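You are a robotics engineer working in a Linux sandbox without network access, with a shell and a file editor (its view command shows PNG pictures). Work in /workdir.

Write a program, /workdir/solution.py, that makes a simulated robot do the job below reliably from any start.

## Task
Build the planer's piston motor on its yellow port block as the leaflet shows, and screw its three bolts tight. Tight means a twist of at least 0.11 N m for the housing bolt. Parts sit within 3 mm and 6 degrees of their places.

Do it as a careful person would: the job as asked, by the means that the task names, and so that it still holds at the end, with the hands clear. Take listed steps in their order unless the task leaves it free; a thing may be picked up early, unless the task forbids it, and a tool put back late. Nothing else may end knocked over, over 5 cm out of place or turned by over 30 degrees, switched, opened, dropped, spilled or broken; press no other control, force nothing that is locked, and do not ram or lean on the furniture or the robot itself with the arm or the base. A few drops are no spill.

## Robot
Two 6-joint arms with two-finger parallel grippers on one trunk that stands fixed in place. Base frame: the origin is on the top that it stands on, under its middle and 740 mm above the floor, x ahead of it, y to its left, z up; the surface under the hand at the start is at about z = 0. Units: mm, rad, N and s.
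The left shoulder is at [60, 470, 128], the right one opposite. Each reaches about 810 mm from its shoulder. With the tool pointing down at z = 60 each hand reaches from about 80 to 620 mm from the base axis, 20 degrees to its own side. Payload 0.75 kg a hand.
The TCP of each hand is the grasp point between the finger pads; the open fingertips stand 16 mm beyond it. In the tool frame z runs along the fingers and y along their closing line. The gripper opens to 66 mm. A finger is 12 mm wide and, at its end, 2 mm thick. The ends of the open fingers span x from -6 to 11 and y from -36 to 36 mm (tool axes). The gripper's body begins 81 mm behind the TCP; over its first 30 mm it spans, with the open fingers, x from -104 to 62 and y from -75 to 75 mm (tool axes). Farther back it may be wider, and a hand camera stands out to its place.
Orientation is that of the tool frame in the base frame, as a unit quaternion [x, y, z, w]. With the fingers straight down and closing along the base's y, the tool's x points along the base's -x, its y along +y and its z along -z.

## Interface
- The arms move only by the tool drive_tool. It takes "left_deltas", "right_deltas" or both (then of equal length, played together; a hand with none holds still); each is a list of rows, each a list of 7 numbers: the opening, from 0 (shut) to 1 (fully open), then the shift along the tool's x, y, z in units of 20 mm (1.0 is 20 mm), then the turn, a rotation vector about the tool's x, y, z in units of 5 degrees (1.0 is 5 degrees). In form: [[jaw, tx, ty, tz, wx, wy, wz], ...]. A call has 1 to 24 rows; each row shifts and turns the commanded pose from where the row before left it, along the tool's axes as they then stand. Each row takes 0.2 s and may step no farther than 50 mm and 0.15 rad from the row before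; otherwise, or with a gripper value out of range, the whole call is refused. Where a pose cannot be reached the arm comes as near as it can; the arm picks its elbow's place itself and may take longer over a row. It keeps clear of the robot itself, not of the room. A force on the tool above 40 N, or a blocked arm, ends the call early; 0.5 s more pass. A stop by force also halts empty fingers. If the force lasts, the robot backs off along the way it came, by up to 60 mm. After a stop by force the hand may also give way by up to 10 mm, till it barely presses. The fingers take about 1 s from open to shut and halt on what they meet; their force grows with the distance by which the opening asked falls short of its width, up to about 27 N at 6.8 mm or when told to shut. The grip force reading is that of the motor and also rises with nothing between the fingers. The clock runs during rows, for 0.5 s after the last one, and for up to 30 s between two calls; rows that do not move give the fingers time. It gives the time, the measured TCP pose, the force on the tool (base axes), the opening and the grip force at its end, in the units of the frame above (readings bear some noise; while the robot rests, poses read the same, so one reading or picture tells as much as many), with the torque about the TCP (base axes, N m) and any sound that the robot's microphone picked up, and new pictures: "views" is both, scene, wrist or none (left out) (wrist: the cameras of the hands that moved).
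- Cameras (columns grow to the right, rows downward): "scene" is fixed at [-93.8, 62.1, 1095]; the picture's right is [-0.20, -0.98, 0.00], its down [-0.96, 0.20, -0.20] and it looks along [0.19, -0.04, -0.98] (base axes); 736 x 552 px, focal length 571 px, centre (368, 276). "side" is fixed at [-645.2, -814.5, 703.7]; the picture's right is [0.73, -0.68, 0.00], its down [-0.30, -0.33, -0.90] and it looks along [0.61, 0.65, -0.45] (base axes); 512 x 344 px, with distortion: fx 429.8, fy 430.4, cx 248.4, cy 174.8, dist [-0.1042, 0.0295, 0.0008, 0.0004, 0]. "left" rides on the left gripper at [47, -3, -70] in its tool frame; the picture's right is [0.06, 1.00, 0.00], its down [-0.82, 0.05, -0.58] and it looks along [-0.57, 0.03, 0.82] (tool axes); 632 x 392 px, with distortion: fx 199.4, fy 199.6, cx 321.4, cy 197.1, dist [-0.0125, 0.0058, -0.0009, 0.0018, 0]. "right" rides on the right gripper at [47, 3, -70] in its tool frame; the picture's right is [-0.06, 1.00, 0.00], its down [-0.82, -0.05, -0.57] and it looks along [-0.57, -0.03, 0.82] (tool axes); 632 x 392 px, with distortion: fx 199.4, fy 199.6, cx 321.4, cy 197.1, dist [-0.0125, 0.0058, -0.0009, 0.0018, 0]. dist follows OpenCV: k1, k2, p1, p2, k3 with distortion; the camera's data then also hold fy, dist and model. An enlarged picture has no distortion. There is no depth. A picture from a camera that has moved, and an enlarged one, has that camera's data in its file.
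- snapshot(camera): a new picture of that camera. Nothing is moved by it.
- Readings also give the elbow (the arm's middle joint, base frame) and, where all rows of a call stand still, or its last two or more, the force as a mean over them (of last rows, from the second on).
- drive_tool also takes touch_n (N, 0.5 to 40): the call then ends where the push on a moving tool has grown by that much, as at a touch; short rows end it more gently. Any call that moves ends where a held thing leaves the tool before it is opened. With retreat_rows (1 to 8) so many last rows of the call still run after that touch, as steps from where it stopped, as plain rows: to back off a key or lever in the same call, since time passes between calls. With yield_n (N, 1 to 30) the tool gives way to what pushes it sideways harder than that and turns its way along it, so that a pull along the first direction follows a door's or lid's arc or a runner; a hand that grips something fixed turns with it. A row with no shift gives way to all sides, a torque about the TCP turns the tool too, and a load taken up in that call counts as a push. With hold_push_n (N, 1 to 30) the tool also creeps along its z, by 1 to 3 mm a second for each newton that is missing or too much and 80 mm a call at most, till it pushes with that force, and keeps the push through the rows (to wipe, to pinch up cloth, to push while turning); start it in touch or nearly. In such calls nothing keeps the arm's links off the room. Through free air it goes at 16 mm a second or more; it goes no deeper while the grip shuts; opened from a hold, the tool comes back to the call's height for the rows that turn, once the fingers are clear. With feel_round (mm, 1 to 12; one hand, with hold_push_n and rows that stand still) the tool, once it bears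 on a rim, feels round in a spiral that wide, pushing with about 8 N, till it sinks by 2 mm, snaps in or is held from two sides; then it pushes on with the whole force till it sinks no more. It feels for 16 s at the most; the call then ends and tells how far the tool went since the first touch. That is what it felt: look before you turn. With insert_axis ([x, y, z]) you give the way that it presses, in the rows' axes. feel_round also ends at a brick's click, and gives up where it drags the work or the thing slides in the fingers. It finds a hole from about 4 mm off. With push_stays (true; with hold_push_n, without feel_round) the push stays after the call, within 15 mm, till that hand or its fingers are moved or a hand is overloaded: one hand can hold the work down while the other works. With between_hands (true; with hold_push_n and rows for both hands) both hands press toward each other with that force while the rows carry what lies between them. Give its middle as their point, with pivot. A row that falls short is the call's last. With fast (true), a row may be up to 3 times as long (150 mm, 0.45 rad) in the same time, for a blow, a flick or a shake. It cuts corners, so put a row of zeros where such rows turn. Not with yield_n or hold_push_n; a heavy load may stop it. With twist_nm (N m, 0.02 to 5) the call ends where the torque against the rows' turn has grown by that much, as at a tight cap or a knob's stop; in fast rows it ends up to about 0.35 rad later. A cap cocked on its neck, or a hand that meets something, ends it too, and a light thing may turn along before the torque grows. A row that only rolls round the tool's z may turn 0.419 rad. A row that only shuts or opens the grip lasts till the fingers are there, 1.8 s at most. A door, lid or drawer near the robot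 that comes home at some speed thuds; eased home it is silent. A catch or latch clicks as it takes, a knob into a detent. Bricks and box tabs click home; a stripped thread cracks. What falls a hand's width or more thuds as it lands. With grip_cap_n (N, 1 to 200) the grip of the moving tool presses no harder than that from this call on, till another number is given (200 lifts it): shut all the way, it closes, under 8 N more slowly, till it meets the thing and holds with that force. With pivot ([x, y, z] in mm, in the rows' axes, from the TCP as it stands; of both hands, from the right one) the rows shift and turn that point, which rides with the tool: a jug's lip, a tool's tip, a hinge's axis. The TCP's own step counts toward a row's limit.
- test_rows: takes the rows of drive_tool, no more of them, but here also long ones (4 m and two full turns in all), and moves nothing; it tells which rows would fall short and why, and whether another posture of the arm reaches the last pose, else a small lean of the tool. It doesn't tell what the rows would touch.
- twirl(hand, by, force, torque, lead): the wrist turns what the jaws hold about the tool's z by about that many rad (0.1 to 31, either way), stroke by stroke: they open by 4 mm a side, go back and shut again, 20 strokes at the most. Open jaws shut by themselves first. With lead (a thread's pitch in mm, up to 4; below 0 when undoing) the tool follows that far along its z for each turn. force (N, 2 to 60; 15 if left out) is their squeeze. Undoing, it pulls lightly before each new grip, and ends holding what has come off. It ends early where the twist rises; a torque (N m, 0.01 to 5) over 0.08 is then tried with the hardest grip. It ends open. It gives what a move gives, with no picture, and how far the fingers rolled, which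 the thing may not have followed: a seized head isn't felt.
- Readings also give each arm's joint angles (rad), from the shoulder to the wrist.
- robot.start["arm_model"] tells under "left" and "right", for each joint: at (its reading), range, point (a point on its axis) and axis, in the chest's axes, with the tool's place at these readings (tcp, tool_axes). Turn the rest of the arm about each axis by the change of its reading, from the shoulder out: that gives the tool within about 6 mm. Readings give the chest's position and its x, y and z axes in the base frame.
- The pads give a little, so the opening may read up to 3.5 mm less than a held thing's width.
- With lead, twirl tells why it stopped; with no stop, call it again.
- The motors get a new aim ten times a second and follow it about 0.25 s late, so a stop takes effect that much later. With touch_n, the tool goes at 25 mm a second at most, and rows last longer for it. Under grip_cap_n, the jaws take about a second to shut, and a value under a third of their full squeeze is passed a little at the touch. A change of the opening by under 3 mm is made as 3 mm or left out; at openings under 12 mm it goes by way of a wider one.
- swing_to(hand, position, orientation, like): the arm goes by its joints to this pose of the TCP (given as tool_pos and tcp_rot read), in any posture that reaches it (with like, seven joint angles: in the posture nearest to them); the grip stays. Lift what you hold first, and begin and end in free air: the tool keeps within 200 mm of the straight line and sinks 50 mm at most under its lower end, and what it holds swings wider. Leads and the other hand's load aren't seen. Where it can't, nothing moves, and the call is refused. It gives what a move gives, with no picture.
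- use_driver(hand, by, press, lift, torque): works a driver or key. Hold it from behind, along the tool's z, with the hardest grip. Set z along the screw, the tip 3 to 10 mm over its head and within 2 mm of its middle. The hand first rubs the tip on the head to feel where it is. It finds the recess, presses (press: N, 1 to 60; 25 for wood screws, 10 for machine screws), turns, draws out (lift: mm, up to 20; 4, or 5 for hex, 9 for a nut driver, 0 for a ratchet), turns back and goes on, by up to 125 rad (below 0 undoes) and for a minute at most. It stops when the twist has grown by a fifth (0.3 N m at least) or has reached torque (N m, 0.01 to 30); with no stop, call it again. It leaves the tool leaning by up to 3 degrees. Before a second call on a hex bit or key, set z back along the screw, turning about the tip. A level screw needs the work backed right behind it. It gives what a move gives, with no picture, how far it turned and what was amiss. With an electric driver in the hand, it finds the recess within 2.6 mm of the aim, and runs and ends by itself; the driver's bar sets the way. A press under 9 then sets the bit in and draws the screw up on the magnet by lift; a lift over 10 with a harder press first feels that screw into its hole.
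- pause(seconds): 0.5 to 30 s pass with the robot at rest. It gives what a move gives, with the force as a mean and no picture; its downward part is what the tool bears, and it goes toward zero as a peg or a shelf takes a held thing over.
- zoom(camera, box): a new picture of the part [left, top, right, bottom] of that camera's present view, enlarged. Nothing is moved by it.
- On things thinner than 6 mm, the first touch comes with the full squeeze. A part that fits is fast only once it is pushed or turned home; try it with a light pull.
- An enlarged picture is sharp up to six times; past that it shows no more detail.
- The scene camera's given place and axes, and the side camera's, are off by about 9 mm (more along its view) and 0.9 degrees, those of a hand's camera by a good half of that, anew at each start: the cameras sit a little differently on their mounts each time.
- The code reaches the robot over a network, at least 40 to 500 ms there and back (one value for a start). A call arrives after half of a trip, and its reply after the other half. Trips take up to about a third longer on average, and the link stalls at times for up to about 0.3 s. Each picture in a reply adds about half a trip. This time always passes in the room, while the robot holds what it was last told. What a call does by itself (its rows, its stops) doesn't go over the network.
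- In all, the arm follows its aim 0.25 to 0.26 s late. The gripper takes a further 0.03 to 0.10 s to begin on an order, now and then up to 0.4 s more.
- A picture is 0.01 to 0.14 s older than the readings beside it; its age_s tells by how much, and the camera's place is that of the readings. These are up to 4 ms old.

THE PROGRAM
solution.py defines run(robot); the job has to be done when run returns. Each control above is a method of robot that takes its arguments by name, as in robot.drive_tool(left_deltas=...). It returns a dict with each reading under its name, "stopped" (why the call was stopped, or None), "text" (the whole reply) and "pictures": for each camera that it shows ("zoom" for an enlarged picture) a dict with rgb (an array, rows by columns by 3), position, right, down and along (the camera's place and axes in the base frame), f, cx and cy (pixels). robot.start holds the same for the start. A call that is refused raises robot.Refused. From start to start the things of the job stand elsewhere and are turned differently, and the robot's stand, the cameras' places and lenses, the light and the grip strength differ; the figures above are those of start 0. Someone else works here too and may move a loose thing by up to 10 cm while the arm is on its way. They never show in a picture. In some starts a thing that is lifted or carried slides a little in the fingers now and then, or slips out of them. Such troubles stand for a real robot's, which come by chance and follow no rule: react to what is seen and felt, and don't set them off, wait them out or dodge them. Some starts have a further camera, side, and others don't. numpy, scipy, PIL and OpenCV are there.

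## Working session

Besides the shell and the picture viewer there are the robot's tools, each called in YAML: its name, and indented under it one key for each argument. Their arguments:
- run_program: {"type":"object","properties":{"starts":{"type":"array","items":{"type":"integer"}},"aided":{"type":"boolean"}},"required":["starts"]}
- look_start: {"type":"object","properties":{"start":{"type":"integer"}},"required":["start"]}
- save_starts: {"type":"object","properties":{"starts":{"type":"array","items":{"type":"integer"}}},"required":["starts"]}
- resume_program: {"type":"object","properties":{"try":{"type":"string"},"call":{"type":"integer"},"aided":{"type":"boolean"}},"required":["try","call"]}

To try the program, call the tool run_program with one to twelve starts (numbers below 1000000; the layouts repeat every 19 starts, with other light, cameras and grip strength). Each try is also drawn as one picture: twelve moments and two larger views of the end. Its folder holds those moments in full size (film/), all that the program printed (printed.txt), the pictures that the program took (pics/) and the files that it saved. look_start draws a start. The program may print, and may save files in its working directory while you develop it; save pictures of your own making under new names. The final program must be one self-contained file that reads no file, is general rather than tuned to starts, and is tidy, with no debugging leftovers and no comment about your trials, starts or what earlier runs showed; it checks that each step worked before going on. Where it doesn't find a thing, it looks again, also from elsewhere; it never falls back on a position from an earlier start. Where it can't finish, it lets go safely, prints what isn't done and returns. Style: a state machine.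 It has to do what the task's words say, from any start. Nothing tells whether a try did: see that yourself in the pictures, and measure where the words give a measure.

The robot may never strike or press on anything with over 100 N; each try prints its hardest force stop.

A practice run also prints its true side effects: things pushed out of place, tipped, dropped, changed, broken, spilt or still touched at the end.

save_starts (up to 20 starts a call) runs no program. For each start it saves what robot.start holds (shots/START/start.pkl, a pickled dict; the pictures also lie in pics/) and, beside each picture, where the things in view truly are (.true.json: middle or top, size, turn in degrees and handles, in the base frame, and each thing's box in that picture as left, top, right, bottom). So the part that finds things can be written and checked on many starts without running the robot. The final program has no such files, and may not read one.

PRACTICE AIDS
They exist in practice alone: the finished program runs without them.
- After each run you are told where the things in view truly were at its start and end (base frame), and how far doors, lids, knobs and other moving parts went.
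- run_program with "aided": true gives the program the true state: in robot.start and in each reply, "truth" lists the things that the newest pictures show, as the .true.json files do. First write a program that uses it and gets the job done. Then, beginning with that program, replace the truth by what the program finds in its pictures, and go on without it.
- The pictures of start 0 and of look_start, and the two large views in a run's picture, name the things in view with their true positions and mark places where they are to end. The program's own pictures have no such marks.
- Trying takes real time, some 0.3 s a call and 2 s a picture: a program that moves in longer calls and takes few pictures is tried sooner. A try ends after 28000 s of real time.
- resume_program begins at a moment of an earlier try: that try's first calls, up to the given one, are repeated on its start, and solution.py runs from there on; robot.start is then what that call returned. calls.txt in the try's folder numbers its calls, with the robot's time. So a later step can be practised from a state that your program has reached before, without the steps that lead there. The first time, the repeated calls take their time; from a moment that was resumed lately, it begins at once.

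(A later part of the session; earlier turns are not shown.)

```bash
cd /workdir && ls && wc -l src/* dev/*.py && cat runs/022_start1/notes.txt | cut -c1-600
```

```text
__pycache__
build.sh
dev
pics
runs
shots
solution.py
src
start0
    91 src/00_head.py
   133 src/10_shapes.py
    57 src/15_parts.py
   194 src/20_vision.py
    33 src/25_fingers.py
    90 src/30_estimate.py
   230 src/40_arm.py
   131 src/50_sight.py
    77 src/60_hands.py
    46 src/70_fitting.py
    12 dev/a1.py
    27 dev/a2.py
    13 dev/a3.py
    15 dev/a4.py
    27 dev/a5.py
    61 dev/a6.py
    26 dev/a7.py
    18 dev/a8.py
    12 dev/a9.py
    11 dev/b1.py
    15 dev/b2.py
     3 dev/b3.py
    13 dev/b4.py
    16 dev/b5.py
     6 dev/b6.py
    17 dev/b7.py
     8 dev/b8.py
    53 dev/base0.py
    23 dev/c1.py
    11 dev/c10.py
    17 dev/c2.py
    26 dev/c3.py
    22 dev/c4.py
    16 dev/c5.py
    11 dev/c6.py
     7 dev/c7.py
     7 dev/c8.py
    15 dev/c9.py
     4 dev/d1.py
    15 dev/d2.py
    26 dev/d3.py
    17 dev/d4.py
    13 dev/d5.py
    31 dev/e1.py
    12 dev/e10.py
    16 dev/e11.py
    18 dev/e12.py
    25 dev/e13.py
    24 dev/e2.py
    24 dev/e3.py
    10 dev/e4.py
    39 dev/e5.py
    46 dev/e6.py
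     7 dev/e7.py
     8 dev/e8.py
    11 dev/e9.py
    67 dev/harness.py
    33 dev/helpers.py
    28 dev/kin.py
    81 dev/lib.py
    15 dev/plot.py
    21 dev/setup5.py
    14 dev/show.py
  2195 total
[74]   mv r n 20 dq [ 845    3  302    1 -313 2199] miss [ 2.7  0.3 -1.9  2.9 -2.2 -2.2] mm [-0.4  1.6  0.5] sag [0 9 5 0 3 1] play [ 2 10  8  2  3  3] 
[75]    fit bolt stand       f 554 sup 0.92 n  136 d [-3.   -1.95  1.48] [-0.19  0.24  0.08] chi 0.5 cpu 0.42
[75]    fit housing bolt     f 554 sup 0.58 n  387 d [-1.04 -0.01 -1.77] [-0.07 -0.25  0.84] chi 0.8 cpu 0.13
[75]    fit housing bolt     f 554 sup 0.61 n  411 d [-0.19 -1.49 -2.05] [-0.7  -0.17  0.45] chi 1.3 cpu 0.11
[75]    fit housing bolt     f 554 sup 0.00 n    0 d [0. 0. 0.] [0. 0. 0.] chi 0.0 cpu 0.00
[75] BOLTS [array([  0.14,  22.83, 102.68]), array([  0.14, -23.74, 102.23]), array([  0.17, -69.69, 103.97])]
[76]   mv r n 11 dq [    1    -4     1    -4    15 -1193] miss [ 5.   2.7  0.3 -1.7  1.2 -1.2] mm [-1.   0.5 -0.9] sag [ 2 10  5  0  3  1] play [ 1 11  7  2  2  2] 
[77]    fit bolt stand       f 618 sup 0.69 n  395 d [ 0.5   0.52 -0.42] [0.25 0.83 0.12] chi 1.5 cpu 0.58
[77]    fit housing bolt     f 618 sup 0.60 n  528 d [0.76 0.9  0.86] [ 0.34 -0.84 -0.52] chi 1.7 cpu 0.13
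[77]    fit housing bolt     f 618 sup 0.59 n  517 d [0.17 1.03 0.5 ] [ 0.33 -0.48 -0.38] chi 1.4 cpu 0.14
[77]    fit housing bolt     f 618 sup 0.55 n  434 d [ 1.19 -1.73 -1.63] [-0.58 -1.62  0.1 ] chi 2.0 cpu 0.09
[77] BOLTS [array([ -0.76,  23.37, 103.56]), array([ -0.8 , -22.88, 103.21]), array([ -0.03, -69.71, 102.68])]
[78]   mv r n 13 dq [  -21     8    -9    13     3 -1323] miss [ 0.9  2.2 -2.5  0.7  1.8  2.4] mm [-0.   0.6  0.1] sag [ 2 11  5  0  4  2] play [ 1 11  7  2  2  3] 
[79]    fit bolt stand       f 684 sup 0.94 n  253 d [-0.04  1.03  0.8 ] [ 0.25 -0.99 -0.03] chi 2.7 cpu 0.34
[79]    fit housing bolt     f 684 sup 0.76 n  215 d [-0.98  0.42 -0.9 ] [-0.33  0.77  0.02] chi 2.1 cpu 0.12
[79]    fit housing bolt     f 684 sup 0.62 n  521 d [-0.06  0.87 -0.42] [ 0.19  0.38 -0.23] chi 1.5 cpu 0.13
[79]    fit housing bolt     f 684 sup 0.45 n  222 d [-0.37  0.74  0.21] [-0.05  0.07 -0.1 ] chi 1.0 cpu 0.08
[79] BOLTS [array([ -0.5 ,  23.67, 103.54]), array([ -0.49, -22.55, 103.41]), array([ -0.11, -68.93, 103.1 ])]
[80]   mv r n 10 dq [   11   -17    17    -7   -19 -1087] miss [-2.6  3.3  0.6  1.3  0.4  0. ] mm [ 0.2 -0.5 -1.1] sag [ 1 12  5  0  4  2] play [ 1 11  7  2  2  3] 
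[81]    fit bolt stand       f 683 sup 0.88 n  241 d [-0.81 -0.94  0.73] [-0.18 -0.36 -0.13] chi 1.7 cpu 0.36
[81]    fit housing bolt     f 683 sup 0.68 n  239 d [-0.84 -0.1  -1.42] [-0.52  0.6   0.06] chi 2.1 cpu 0.12
[81]    fit housing bolt     f 683 sup 0.56 n  514 d [-0.46  0.2  -0.37] [-0.04  0.6   0.2 ] chi 1.4 cpu 0.13
[81]    fit housing bolt     f 683 sup 0.56 n  392 d [-0.81  1.01 -0.23] [0.36 0.6  0.21] chi 1.9 cpu 0.10
[81] BOLTS [array([ -0.3 ,  23.75, 103.28]), array([ -0.27, -22.58, 103.44]), array([ -0.02, -68.79, 102.97])]
[82]   mv r n 10 dq [   12    -8     4    -7    -2 -1084] miss [-2.7  2.1 -1.6  1.5 -0.9  0.5] mm [ 0.8  0.2 -0.1] sag [ 1 12  4  0  4  2] play [ 2 11  7  2  2  3] 
[83]    fit bolt stand       f 622 sup 0.80 n  407 d [ 0.48 -1.08  0.24] [-0.07 -0.73  0.08] chi 2.1 cpu 0.53
[83]    fit housing bolt     f 622 sup 0.62 n  523 d [-0.52 -0.31 -0.27] [-0.03  0.9  -0.05] chi 1.7 cpu 0.13
[83]    fit housing bolt     f 622 sup 0.57 n  506 d [-0.26  0.05 -0.45] [0.   0.76 0.18] chi 1.0 cpu 0.14
[83]    fit housing bolt     f 622 sup 0.55 n  379 d [-0.77  0.12 -0.79] [ 0.35  0.63 -0.34] chi 1.7 cpu 0.11
[83] BOLTS [array([  0.02,  23.63, 103.55]), array([  0.03, -22.61, 103.52]), array([  0.16, -68.9 , 102.92])]
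[85]   mv r n 23 dq [ 283  311 -660  -10  344 2509] miss [-0.7  0.7 -4.8 -1.4  3.9 -1.1] mm [ 0.6 -0.1  1.2] sag [ 0 18  3  0  4  1] play [ 2 15  7  2  2  3] 
[86]   mv r n 6 dq [ 150  413 -581    1  168    1] miss [-1.2 -1.  -9.2 -1.   5.8  0.9] mm [ 0.7 -0.3  3.2] sag [ 0 23  1  0  6  1] play [ 2 18  6  2  2  3] 
[87]    fit port block       f 400 sup 0.74 n  437 d [ 4.14 -3.2  -2.02] [-0.41  0.38  0.3 ] chi 1.1 cpu 1.06
[87]    fit motor housing    f 400 sup 0.67 n  728 d [-0.59  0.06 -0.49] [ 0.33 -0.07 -0.01] chi 1.3 cpu 0.06
[88]   mv r n 11 dq [-340 -627 1076    8 -435  -21] miss [ 3.1 10.7 -0.4 -1.   1.3  6.5] mm [-0.5  0.7 -3.3] sag [ 1 17  2  0  6  2] play [ 2 12  7  2  2  3] 
[89]    fit bolt stand       f 689 sup 0.86 n  232 d [0.08 2.48 1.69] [ 0.2   0.3  -0.08] chi 1.0 cpu 0.33
[89]    fit housing bolt     f 689 sup 0.55 n  508 d [ 0.22  0.4  -0.92] [-0.1  -0.2  -0.17] chi 1.1 cpu 0.13
[90]   mv r n 5 dq [  59 -126  151  -99 -222  511] miss [-1.7 -5.  -0.3  1.4 -0.  -0.4] mm [ 0.2 -0.3  1.7] sag [ 1 16  2  0  6  2] play [ 2 11  7  2  2  3] 
[91]    fit housing bolt     f 517 sup 0.62 n  497 d [ 2.82  0.7  -0.75] [ 0.3  -1.15  0.01] chi 1.8 cpu 0.13
[92]   mv r n 3 dq [   0   45   93  -12 -136   16] miss [-1.  -7.4  0.8 -0.2  1.6  2.9] mm [ 0.  -0.7  2.1] sag [ 1 14  2  0  6  3] play [ 2 12  7  2  2  3] 
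[93]    fit housing bolt     f 660 sup 0.55 n  522 d [ 1.16  0.98 -0.38] [ 0.5  -1.2  -0.42] chi 1.8 cpu 0.15
[94]   mv r n 1 dq [ 0 18  0  0 -8  0] miss [ 1.1 -1.9 -0.2 -0.4 -0.8 -3. ] mm [-0.1  0.4  0.7] sag [ 1 13  2  0  6  3] play [ 2 12  7  2  2  3] 
[95]   mv r n 2 dq [  0  14  34  -5 -52   9] miss [-0.1 -1.6 -5.3  3.9  2.8 -3.6] mm [0.2 1.2 2. ] sag [ 1 13  1  1  6  2] play [ 2 12  7  2  2  3] 
[96]    fit housing bolt     f 618 sup 0.54 n  497 d [ 0.64  0.63 -0.16] [ 0.39 -1.01 -0.29] chi 1.6 cpu 0.13
[97]   mv r n 1 dq [  0   0  11  -4 -13   0] miss [-0.6 -0.2 -1.8  4.   1.1  0. ] mm [-0.2  0.5  0.5] sag [ 1 13  1  1  6  2] play [ 2 12  7  2  2  3] 
[99]    fit housing bolt     f 613 sup 0.44 n  417 d [ 2.55 -0.56 -0.44] [-0.14 -0.9   0.13] chi 2.2 cpu 0.10
[99] GRASPED 11.9 [ 19.76  -1.77 109.93] -0.4178537629702107
[100]   mv r n 6 dq [   0  -54 -107   11  160  -21] miss [-1.1  3.   3.3  1.8 -1.5 -2.4] mm [-0.3 -0.5 -2. ] sag [ 1 14  2  2  6  2] play [ 2 12  7  2  2  3] 
[101]   mv r n 16 dq [  319   729 -1279   123   541  -521] miss [ -0.2   5.6 -10.1  -4.6   9.3   0.6] mm [ 1.  -0.2 -0. ] sag [ 0 27 -3  0  9  2] play [ 2 18  6  2  2  3] 
[102]    fit housing bolt     f 378 sup 0.53 n  415 d [-4.14 -1.99 -0.25] [-1.19  2.52 -0.56] chi 2.5 cpu 0.10
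[102]    fit port block       f 378 sup 0.68 n  199 d [-4.47 -5.21  1.5 ] [-0.65  0.    0.17] chi 1.2 cpu 0.74
[102]    fit motor housing    f 378 sup 0.66 n  561 d [-0.4  -0.15  0.26] [ 0.14 -0.27  0.27] chi 1.4 cpu 0.15
[103]   mv r n 1 dq [   6  -95  204    4 -152  -12] miss [-1.8  5.1  0.1 -2.  -4.1 -1.9] mm [ 1.6  1.  -2.5] sag [-1 28 -3  0  8  2] play [ 2 19  6  2  2  3] 
[104]   mv r n 1 dq [  0   0 -12   5   5   0] miss [ 0.5 -0.2 -2.3 -0.2  3.9 -0. ] mm [-0.3 -0.4  0.7] sag [-1 28 -3  0  8  2] play [ 2 19  6  2  2  3] 
[105]   mv r n 1 dq [ 0  0  0  0 -2  0] miss [ 0.1  0.1 -4.1  0.1  3.3  0. ] mm [-0.1 -0.   1.2] sag [-1 28 -3  0  9  2] play [ 2 19  6  2  2  3] 
[106]   mv r n 1 dq [ 0  0  7 -1 -5  0] miss [-0.2 -0.2 -4.7  0.8  0.5  0. ] mm [0.1 0.5 1.7] sag [-1 28 -4  0  9  2] play [ 2 19  6  2  2  3] 
[107]   mv r n 1 dq [ 0  0  5  0 -1  0] miss [ 0.2 -0.1 -1.6  0.1 -0.7 -0. ] mm [-0.1  0.4  0.6] sag [-1 28 -4  0  9  2] play [ 2 19  6  2  2  3] 
[108]   mv r n 1 dq [ 0  0  0 -1  2  0] miss [-0.2 -0.4 -0.   0.8 -1.9  0. ] mm [0.  0.3 0.3] sag [-1 28 -4  0  9  2] play [ 2 19  6  2  2  3] 
[109]    fit housing bolt     f 382 sup 0.59 n  418 d [-0.17  0.03 -0.38] [-0.1   0.29 -0.05] chi 0.6 cpu 0.10
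[109]    fit port block       f 382 sup 0.76 n  162 d [0.58 1.11 0.21] [ 0.14 -0.01 -0.02] chi 0.9 cpu 0.15
[109]    fit motor housing    f 382 sup 0.61 n  555 d [ 0.07 -0.11 -0.49] [-0.05  0.09  0.19] chi 1.0 cpu 0.05
[110]   mv r n 3 dq [  2  -3  34  -4 -30  -1] miss [-1.1  2.  -6.3  0.1  0.5 -2.1] mm [0.8 0.9 1.1] sag [-1 29 -4  0  9  2] play [ 2 20  6  2  2  3] contact
[110] enter -4.888091889159611 [ 0.95  1.28 -4.89] [2.1 6.  2.7]
[111]   mv r n 5 dq [  1 -13 104   0 -87   1] miss [-0.2  2.  -2.1 -0.5 -0.3 -0.6] mm [ 0.4  0.5 -0.3] sag [-1 28 -4  0  9  2] play [ 2 20  6  2  2  3] contact
[112]    fit housing bolt     f 382 sup 0.45 n  419 d [ 0.7   0.55 -0.26] [ 0.24 -0.32  0.13] chi 0.5 cpu 0.09
[112]    fit port block       f 382 sup 0.79 n  134 d [-0.08  0.37  0.21] [ 0.06 -0.05 -0.02] chi 0.6 cpu 0.05
[112]    fit motor housing    f 382 sup 0.56 n  558 d [-0.17 -0.04 -0.26] [0.01 0.09 0.09] chi 0.8 cpu 0.06
[112] BOLT -30 [  0.57   1.25 -30.59] [0.7 5.1 2.4] [ 23.74  -1.2  110.08] 0.378018583820805
[113]   mv r n 5 dq [  1   1  79  -2 -73   3] miss [-1.3 -0.9  3.8  1.5 -4.1 -2.8] mm [ 0.4 -0.1 -0.6] sag [-1 28 -4  0  9  2] play [ 2 19  6  2  2  3] contact
[114]    fit housing bolt     f 374 sup 0.33 n  414 d [ 1.13  0.97 -0.3 ] [ 0.48 -0.52  0.1 ] chi 0.8 cpu 0.11
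[114]    fit port block       f 374 sup 0.75 n  139 d [0.29 0.35 0.14] [ 0.07 -0.08 -0.08] chi 1.0 cpu 0.06
[114]    fit motor housing    f 374 sup 0.44 n  565 d [-0.21  0.04 -0.41] [-0.    0.11  0.22] chi 1.5 cpu 0.16
[114] BOLT -55 [  0.15   1.44 -55.94] [ 0.2 -2.4 -2.8] [ 22.39  -0.94 110.73] 0.7391845479861746
[115]   mv r n 4 dq [  3  12  42  -6 -43   6] miss [ 1.1 -2.4  2.3 -1.5 -5.1  3.7] mm [-0.2  0.5  0.7] sag [-1 28 -4  0  9  2] play [ 2 19  6  2  2  3] contact
[116]    fit housing bolt     f 310 sup 0.20 n  417 d [ 1.    0.51 -0.22] [ 0.26 -0.5  -0.02] chi 0.6 cpu 0.10
[116]    fit port block       f 310 sup 0.74 n  146 d [-0.26 -0.05 -0.  ] [ 0.02 -0.06 -0.01] chi 0.8 cpu 0.06
[116]    fit motor housing    f 310 sup 0.45 n  560 d [-0.09  0.05 -0.38] [0.08 0.06 0.19] chi 1.3 cpu 0.07
[116] BOLT -75 [  0.56   2.18 -74.25] [ 0.4  3.  -0.4] [ 21.34  -1.01 111.2 ] 0.8562768884839326
[117]   mv r n 2 dq [ 0 12 11  1 -8 -4] miss [ 0.4 -2.3 -0.4 -0.3 -2.9  4. ] mm [-0.   0.6  1.5] sag [-1 28 -4  0  9  2] play [ 2 19  6  2  2  3] contact
[118]    fit housing bolt     f 303 sup 0.16 n  414 d [ 0.81  0.29 -0.04] [ 0.19 -0.42  0.06] chi 0.4 cpu 0.11
[118]    fit port block       f 303 sup 0.74 n  147 d [0.11 0.11 0.3 ] [ 0.04 -0.04 -0.05] chi 0.9 cpu 0.07
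[118]    fit motor housing    f 303 sup 0.45 n  523 d [ 0.19 -0.3  -0.65] [0.11 0.34 0.32] chi 3.0 cpu 0.07
[118] BOLT -84 [  0.38   1.79 -82.4 ] [1.4 5.2 0.4] [ 20.52  -1.17 111.43] 0.8256800662645126
[121]   mv r n 5 dq [   0   -5 -121    0  126    2] miss [ 0.  -2.6  1.7  0.5  1.5  2.1] mm [-0.3 -0.7  0.7] sag [-1 28 -4  0  9  2] play [ 2 19  6  2  2  3] contact
[122]    fit port block       f 689 sup 0.72 n   85 d [-0.39 -0.29 -0.41] [-0.08  0.05  0.01] chi 0.6 cpu 0.13
[122]    fit motor housing    f 689 sup 0.40 n  292 d [0.05 0.23 0.15] [ 0.37 -0.17 -0.4 ] chi 2.8 cpu 0.13
[122]    fit housing bolt     f 689 sup 0.55 n  362 d [1.14 0.59 0.32] [ 0.81 -0.78 -0.75] chi 1.4 cpu 0.09
[122] PLACED [  0.66   2.9  -82.14]
[123]   mv r n 5 dq [   5  236 -311  -13  304   26] miss [ 0.1 -1.3 -5.6 -2.3  4.6 -1.5] mm [ 0.4 -0.1  2.4] sag [-1 28 -5  0 10  1] play [ 2 20  6  2  2  3] 
[124]    fit port block       f 690 sup 0.73 n   99 d [-0.2   0.14 -0.24] [ 0.01  0.05 -0.02] chi 0.2 cpu 0.20
[124]    fit motor housing    f 690 sup 0.40 n  191 d [-0.   -0.19  0.65] [ 0.11 -0.21 -0.18] chi 1.8 cpu 0.13
[124]    fit housing bolt     f 690 sup 0.58 n  359 d [ 0.   -0.09  0.63] [ 0.58 -0.82 -0.18] chi 1.0 cpu 0.10
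[125]   mv r n 1 dq [ 0  0  9  0 -6  0] miss [-0.4  0.1 -0.5 -0.1 -0.4  0. ] mm [0.3 0.1 0.1] sag [-1 28 -6  0  9  1] play [ 2 20  6  2  2  3] 
[126]   mv r n 3 dq [ -2  -6  45   6 -40   0] miss [-0.5  5.5 -7.7 -0.3  0.4  3.5] mm [ 0.7  1.3 -0.6] sag [-1 30 -7 -1 10  2] play [ 2 21  6  2  2  3] 
[127]    fit port block       f 690 sup 0.74 n   83 d [ 0.08 -0.04 -0.25] [-0.01 -0.01  0.01] chi 0.3 cpu 0.05
[127]    fit motor housing    f 690 sup 0.41 n  159 d [-0.02 -0.13  0.06] [ 0.12 -0.05 -0.16] chi 1.3 cpu 0.19
[127]    fit housing bolt     f 690 sup 0.63 n  355 d [0.18 0.07 0.  ] [ 0.38 -0.75 -0.05] chi 0.8 cpu 0.12
[128]   mv r n 1 dq [0 0 0 1 7 0] miss [ 0.   0.2  3.7  4.2 -2.6  0. ] mm [-0.9  0.  -1.3] sag [-1 30 -7  0  9  2] play [ 2 21  6  2  2  3] 
[129]   mv r n 1 dq [ 0  0 -4 -4  3  0] miss [-0.1 -0.3 -6.4 -2.8 -0.9 -0. ] mm [0.9 1.1 2.1] sag [-1 30 -8  0  9  2] play [ 2 21  6  2  2  3] 
[130]   mv r n 1 dq [0 0 7 3 0 0] miss [ 0.3 -0.5 -3.8  2.2  3.4 -0. ] mm [-0.6  0.1  1.4] sag [-1 30 -9  0  9  2] play [ 2 21  6  2  2  3] 
[131]   mv r n 1 dq [ 0  0  5 -3 -4  0] miss [-0.1 -0.5 -2.4  2.8  2.4 -0. ] mm [-0.5  0.1  1. ] sag [-1 30 -9  1  9  2] play [ 2 21  6  2  2  3] 
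[132]   mv r n 1 dq [ 0  0  3 -3 -3  0] miss [-0.1 -0.2  1.6 -4.5  2.1  0. ] mm [ 0.8 -0.9 -0.3] sag [-1 30 -9  0 10  2] play [ 2 21  6  2  2  3] 
[133]   mv r n 1 dq [ 0  0  0  5 -4  0] miss [-0.2  0.1 -1.2  1.2 -2.7  0. ] mm [0.1 0.8 0.3] sag [-1 30 -9  0  9  2] play [ 2 21  6  2  2  3] 
[134]   mv r n 1 dq [0 0 0 0 4 0] miss [ 0.  -0.6 -0.4 -0.   3.2  0. ] mm [-0.1 -0.6  0.4] sag [-1 30 -9  0 10  2] play [ 2 21  6  2  2  3] 
[136] twirl STOPPED None | time: 345.6 left_tool_pos: [353.9, 474.5, 242.2] left_tcp_rot: [-0.025, 1.0, 0.012, 0.013] left_force: [-0.4, 0.0, 0.1] left_mean force: [0.08, -0.1, -0.02] left_ft_torque: [0.01, 0.01, -0.03] left_grip_width: 39.4 left_grasp_force: 0.0 left_joint angles: [0.002, -0.232, 0.0, 1.775, -0.026, 1.574, 0
[136] TWIRL chest axes: [[1.0, 0.0, 0.0], [0.0, 1.0, 0.0], [0.0, 0.0, 1.0]]
fingers rolled: 6.213
strokes: 4
[136] after [ 1.34  0.64  0.86 -0.01  1.62  2.58] [ 1.34  0.62  0.87 -0.02  1.6   0.01] 66.0 [ -2.21  -1.   113.3 ]
[138]    fit port block       f 690 sup 0.61 n  422 d [-0.29 -2.75  0.17] [-0.46  0.16  0.06] chi 0.5 cpu 1.06
[138]    fit motor housing    f 690 sup 0.44 n  482 d [ 0.11 -0.59  0.83] [ 0.14 -0.27 -0.31] chi 2.7 cpu 0.15
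[138]    fit housing bolt     f 690 sup 0.41 n  364 d [-0.45 -0.23 -0.01] [ -0.13  -0.73 -26.66] chi 1.4 cpu 0.23
[138] BOLT z [  0.48   2.63 -81.66] 18.73503140674085
[139]   mv r n 20 dq [    1     1    62    -6   -61 -2104] miss [ 2.5  4.   4.9 -2.9  2.3 -3.3] mm [-1.  -1.  -3.6] sag [ 0 31 -8  0 10  1] play [ 2 20  6  2  2  3] 
[140]    fit port block       f 690 sup 0.72 n  108 d [ 0.49  1.73 -1.05] [ 0.15 -0.05  0.18] chi 0.4 cpu 0.71
[140]    fit motor housing    f 690 sup 0.41 n  279 d [ 0.14 -0.31 -1.37] [ 0.2   0.01 -0.13] chi 1.2 cpu 0.15
[140]    fit housing bolt     f 690 sup 0.63 n  359 d [ 0.13 -0.16  0.28] [ 0.5  -0.92  0.05] chi 1.1 cpu 0.11
[141]   mv r n 1 dq [ -4   0   0   5 -13   0] miss [-1.2 -0.1 -2.6  1.3 -1.5 -0. ] mm [0.5 0.6 0.9] sag [ 0 31 -8  0 10  1] play [ 2 20  6  2  2  3] 
[142]   mv r n 1 dq [0 0 0 1 4 0] miss [ 0.2 -0.1  6.6 -1.3 -7.2 -0. ] mm [ 0.2  0.3 -1.9] sag [ 0 31 -8  0  9  1] play [ 2 20  6  2  2  3] 
[143]   mv r n 2 dq [  1  -2  32  -1 -28   0] miss [-0.5 -0.9  9.4  1.5 -2.3  0.1] mm [-0.3 -1.2 -2.4] sag [-1 31 -6  0  8  1] play [ 2 20  6  2  2  3] 
[144]    fit port block       f 691 sup 0.70 n  100 d [ 0.03 -0.02  0.3 ] [ 0.02 -0.02  0.09] chi 0.6 cpu 0.07
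[144]    fit motor housing    f 691 sup 0.40 n  279 d [-0.07 -0.23  0.11] [-0.08  0.1  -0.2 ] chi 1.6 cpu 0.13
[144]    fit housing bolt     f 691 sup 0.65 n  356 d [ 0.08 -0.02 -0.04] [ 0.5  -0.77 -0.11] chi 0.9 cpu 0.11
[145]   mv r n 1 dq [ 0  0 -7  0  0  0] miss [-0.2 -0.3  5.9 -0.1 -5.5 -0. ] mm [ 0.1 -0.  -1.6] sag [-1 31 -5  0  8  1] play [ 2 20  6  2  2  3] 
[146]   mv r n 1 dq [ 0  0 -5  0  5  0] miss [-0.  -0.2  4.6 -0.  -4.1 -0. ] mm [ 0.  -0.  -1.3] sag [-1 31 -4  0  7  1] play [ 2 20  7  2  2  3] 
[147]   mv r n 1 dq [ 0  0 -4  0  4  0] miss [-0.  -0.8  5.  -0.  -4.  -0. ] mm [-0.  -0.1 -1.1] sag [-1 31 -4  0  7  1] play [ 2 20  7  2  2  3] 
[148]   mv r n 1 dq [ 0  0 -4  0  3  0] miss [-0.   0.   0.9 -0.  -2.4  0. ] mm [ 0.1  0.3 -0.3] sag [-1 31 -3  0  6  1] play [ 2 20  7  2  2  3] 
[150] twirl STOPPED None | time: 434.7 left_tool_pos: [353.9, 474.5, 242.3] left_tcp_rot: [-0.025, 1.0, 0.012, 0.013] left_force: [-0.8, 0.4, 0.1] left_mean force: [0.19, 0.1, 0.21] left_ft_torque: [-0.02, 0.0, 0.0] left_grip_width: 39.4 left_grasp_force: 0.1 left_joint angles: [0.002, -0.232, 0.0, 1.775, -0.026, 1.574, 0.052
[150] TWIRL chest axes: [[1.0, 0.0, 0.0], [0.0, 1.0, 0.0], [0.0, 0.0, 1.0]]
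fingers rolled: 2.932
strokes: 4
[150] after [ 1.35  0.63  0.88 -0.02  1.6   3.03] [ 1.34  0.61  0.87 -0.01  1.59  0.47] 66.0 [ -1.3   -0.11 113.28]
[152]    fit port block       f 690 sup 0.71 n  232 d [-1.37 -2.49  1.13] [-0.29 -0.21 -0.02] chi 0.6 cpu 0.96
[152]    fit motor housing    f 690 sup 0.58 n  434 d [-0.55  0.36 -0.85] [-0.13  0.3  -0.26] chi 2.2 cpu 0.18
[152]    fit housing bolt     f 690 sup 0.45 n  359 d [-0.19 -0.27  0.08] [ 0.46  0.32 32.33] chi 1.3 cpu 0.25
[152] BOLT z [  0.57   2.35 -81.31] 50.94788000261176
[154]   mv r n 29 dq [   -1     9    42     1   -31 -3108] miss [-1.7 -1.   8.8  2.4 -3.9 -1.4] mm [ 0.2 -0.9 -2.1] sag [-1 30 -2  0  6  1] play [ 2 20  6  2  2  3] 
[155]    fit port block       f 690 sup 0.69 n  104 d [0.58 3.04 0.64] [0.54 0.04 0.06] chi 0.4 cpu 0.66
[155]    fit motor housing    f 690 sup 0.57 n  193 d [ 0.15 -0.3  -1.22] [-0.14 -0.31 -0.03] chi 1.5 cpu 0.11
[155]    fit housing bolt     f 690 sup 0.60 n  358 d [ 0.11  0.14 -0.93] [-0.01 -0.45 -0.32] chi 0.9 cpu 0.11
[156]   mv r n 1 dq [  0   0   0   0 -12   0] miss [ 0.6  0.2 -7.8 -1.8  0.7 -0. ] mm [0.3 1.2 2.3] sag [-1 31 -2  0  6  1] play [ 2 20  6  2  2  3] 
[157]   mv r n 1 dq [0 0 5 0 2 0] miss [-0.3  0.5 -2.3 -0.1  2.1 -0. ] mm [ 0.2 -0.   0.4] sag [-1 31 -2  0  6  1] play [ 2 20  7  2  2  3] 
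[158]   mv r n 3 dq [ -1 -10  54   4 -49  -3] miss [-1.5 -2.2  7.1  2.4 -5.4 -2. ] mm [ 0.3 -0.4 -1. ] sag [-1 30 -1  1  5  1] play [ 2 20  6  2  2  3] 
[159]    fit port block       f 690 sup 0.75 n   82 d [-0.01 -0.04  0.05] [-0.01 -0.   -0.01] chi 0.1 cpu 0.06
[159]    fit motor housing    f 690 sup 0.59 n  154 d [ 0.12 -0.14 -0.1 ] [-0.01 -0.05 -0.04] chi 0.7 cpu 0.15
[159]    fit housing bolt     f 690 sup 0.60 n  357 d [ 0.19  0.18 -0.55] [-0.03 -0.37 -0.11] chi 0.8 cpu 0.12
[161] twirl STOPPED the grip shut on nothing | time: 527.2 left_tool_pos: [353.9, 474.5, 242.3] left_tcp_rot: [-0.025, 1.0, 0.012, 0.013] left_force: [0.8, -0.3, -0.2] left_mean force: [-0.01, 0.15, -0.1] left_ft_torque: [0.04, 0.0, 0.01] left_grip_width: 39.4 left_grasp_force: 0.1 left_joint angles: [0.002, -0.232, 0.0, 1.775, -0.026, 1.574, 0.
[161] TWIRL chest axes: [[1.0, 0.0, 0.0], [0.0, 1.0, 0.0], [0.0, 0.0, 1.0]]
fingers rolled: 6.981
strokes: 7
stopped: the grip shut on nothing
[161] after [1.36 0.65 0.91 0.   1.51 2.5 ] [ 1.34  0.6   0.9  -0.01  1.58 -0.09] 0.0 [ 5.44 13.97 96.77]
[163]    fit port block       f 691 sup 0.63 n  320 d [-0.03 -2.77  1.14] [-0.37  0.28 -0.13] chi 0.6 cpu 0.81
[163]    fit motor housing    f 691 sup 0.46 n  202 d [0.21 0.39 0.71] [-0.12  0.13  0.11] chi 1.7 cpu 0.04
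[163]    fit housing bolt     f 691 sup 0.00 n    0 d [0. 0. 0.] [0. 0. 0.] chi 0.0 cpu 0.00
[163] BOLT z [  0.56   2.5  -81.86] 50.63226020922015
[165]   mv r n 24 dq [  -15   -11    15   -17    47 -2583] miss [ 1.  -6.7 13.8 -2.3 -7.4 -0.1] mm [-0.3 -1.1 -0.6] sag [-1 28  2  0  4  1] play [ 2 20  6  2  2  3] 
[166]    fit port block       f 690 sup 0.73 n   98 d [ 0.25  2.19 -0.35] [ 0.28 -0.09 -0.03] chi 0.3 cpu 0.63
[166]    fit motor housing    f 690 sup 0.55 n  196 d [ 0.06 -0.08 -0.66] [-0.06  0.04 -0.09] chi 0.7 cpu 0.10
[166]    fit housing bolt     f 690 sup 0.59 n  373 d [ 0.2   0.25 -2.22] [ -0.01  -0.35 -23.32] chi 1.4 cpu 0.27
[167]   mv r n 1 dq [  0   0  10   5 -21   0] miss [ 0.3 -0.1 10.6 -0.3 -6.6 -0. ] mm [-0.2 -0.6 -3.2] sag [-1 28  3  0  3  1] play [ 2 20  6  2  2  3] 
[168]   mv r n 1 dq [  0   0 -11   0   6   0] miss [ 0.1 -0.5  7.9  0.  -5.8 -0. ] mm [-0.1 -0.2 -2.1] sag [-1 28  5  0  2  1] play [ 2 20  6  2  2  3] 
[169]   mv r n 1 dq [ 0  0 -7  0  5  0] miss [-0.1 -0.1  6.4 -0.  -5.4  0. ] mm [ 0.  -0.1 -1.9] sag [-1 28  6  0  1  1] play [ 2 20  6  2  2  3] 
[170]   mv r n 2 dq [  1   5  19  -4 -18   2] miss [ 1.4 -3.5  2.7 -3.5 -1.  -0.2] mm [-0.1 -0.4  1. ] sag [-1 27  6  0  0  1] play [ 2 20  6  2  2  3] 
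[171]    fit port block       f 691 sup 0.75 n   84 d [0.34 0.21 0.13] [ 0.05 -0.03 -0.05] chi 0.9 cpu 0.07
[171]    fit motor housing    f 691 sup 0.60 n  146 d [ 0.08 -0.27 -0.26] [ 0.01 -0.04  0.01] chi 0.9 cpu 0.14
[171]    fit housing bolt     f 691 sup 0.61 n  373 d [ 0.06  0.2  -0.24] [ 0.33 -0.04 -0.11] chi 0.6 cpu 0.11
[172]   mv r n 1 dq [ 0  0  5 -1 -7  0] miss [ 0.7 -0.4  1.3  1.2 -1.4 -0. ] mm [-0.6  0.1 -0.2] sag [-1 27  7  0  0  1] play [ 2 20  6  2  2  3] 
[173]   mv r n 1 dq [-3  0  0  4  0  0] miss [ 2.7  0.4 -1.3 -3.7  0.5 -0. ] mm [-0.6  0.3  0.2] sag [ 0 27  7 -1  0  1] play [ 2 20  6  2  2  3] 
[174]   mv r n 1 dq [ 0  0  0 -2  1  0] miss [-0.  -0.2 -0.1  2.5  0.1  0. ] mm [-0.5  0.1  0.1] sag [ 0 27  7  0  0  1] play [ 2 20  6  2  2  3] 
[175]   mv r n 1 dq [ 0  0  0 -2  0  0] miss [-2.2 -0.6  0.1  2.3  0.4 -2. ] mm [ 0.6 -0.3  0.3] sag [ 0 27  7  0  0  1] play [ 2 20  6  2  2  3] 
[176]   mv r n 1 dq [0 0 0 3 0 0] miss [-0.   0.5 -1.6 -2.6  2.1  0. ] mm [ 0.5 -0.2  0.2] sag [ 0 27  7 -1  0  1] play [ 2 20  6  2  2  3] 
[177]   mv r n 1 dq [ 0  0  2  3 -3  0] miss [ 0.3  0.3  2.4 -2.6 -1.3 -0. ] mm [ 0.3 -0.3 -0.9] sag [ 0 27  7 -1  0  1] play [ 2 20  6  2  2  3] 
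[178]   mv r n 1 dq [ 0  0 -3  2  2  0] miss [ 0.2 -0.4  2.1 -1.7 -1.5 -0. ] mm [ 0.2 -0.1 -0.4] sag [ 0 27  7 -1  0  1] play [ 2 20  6  2  2  3] 
[180] twirl STOPPED None | time: 676.4 left_tool_pos: [353.9, 474.5, 242.3] left_tcp_rot: [-0.025, 1.0, 0.012, 0.013] left_force: [0.0, -0.1, 0.3] left_mean force: [0.07, -0.08, -0.09] left_ft_torque: [-0.01, 0.02, 0.0] left_grip_width: 39.4 left_grasp_force: 0.1 left_joint angles: [0.002, -0.232, 0.0, 1.775, -0.026, 1.574, 0
[180] TWIRL chest axes: [[1.0, 0.0, 0.0], [0.0, 1.0, 0.0], [0.0, 0.0, 1.0]]
fingers rolled: 8.046
strokes: 8
[180] after [ 1.34  0.61  0.95 -0.02  1.53  3.06] [ 1.34  0.6   0.89 -0.02  1.58 -0.08] 66.0 [  1.28  -1.63 108.37]
[182]    fit port block       f 690 sup 0.70 n  225 d [-0.99 -3.44  0.78] [-0.57  0.06  0.06] chi 0.5 cpu 1.39
[182]    fit motor housing    f 690 sup 0.43 n  489 d [-0.42  0.18  1.42] [-0.02  0.22 -0.37] chi 3.6 cpu 0.18
[182]    fit housing bolt     f 690 sup 0.41 n  374 d [-0.16 -0.03 -1.62] [ 0.02  0.35 -8.26] chi 0.9 cpu 0.26
[182] BOLT z [  0.46   2.7  -84.96] 18.935107418677443
```

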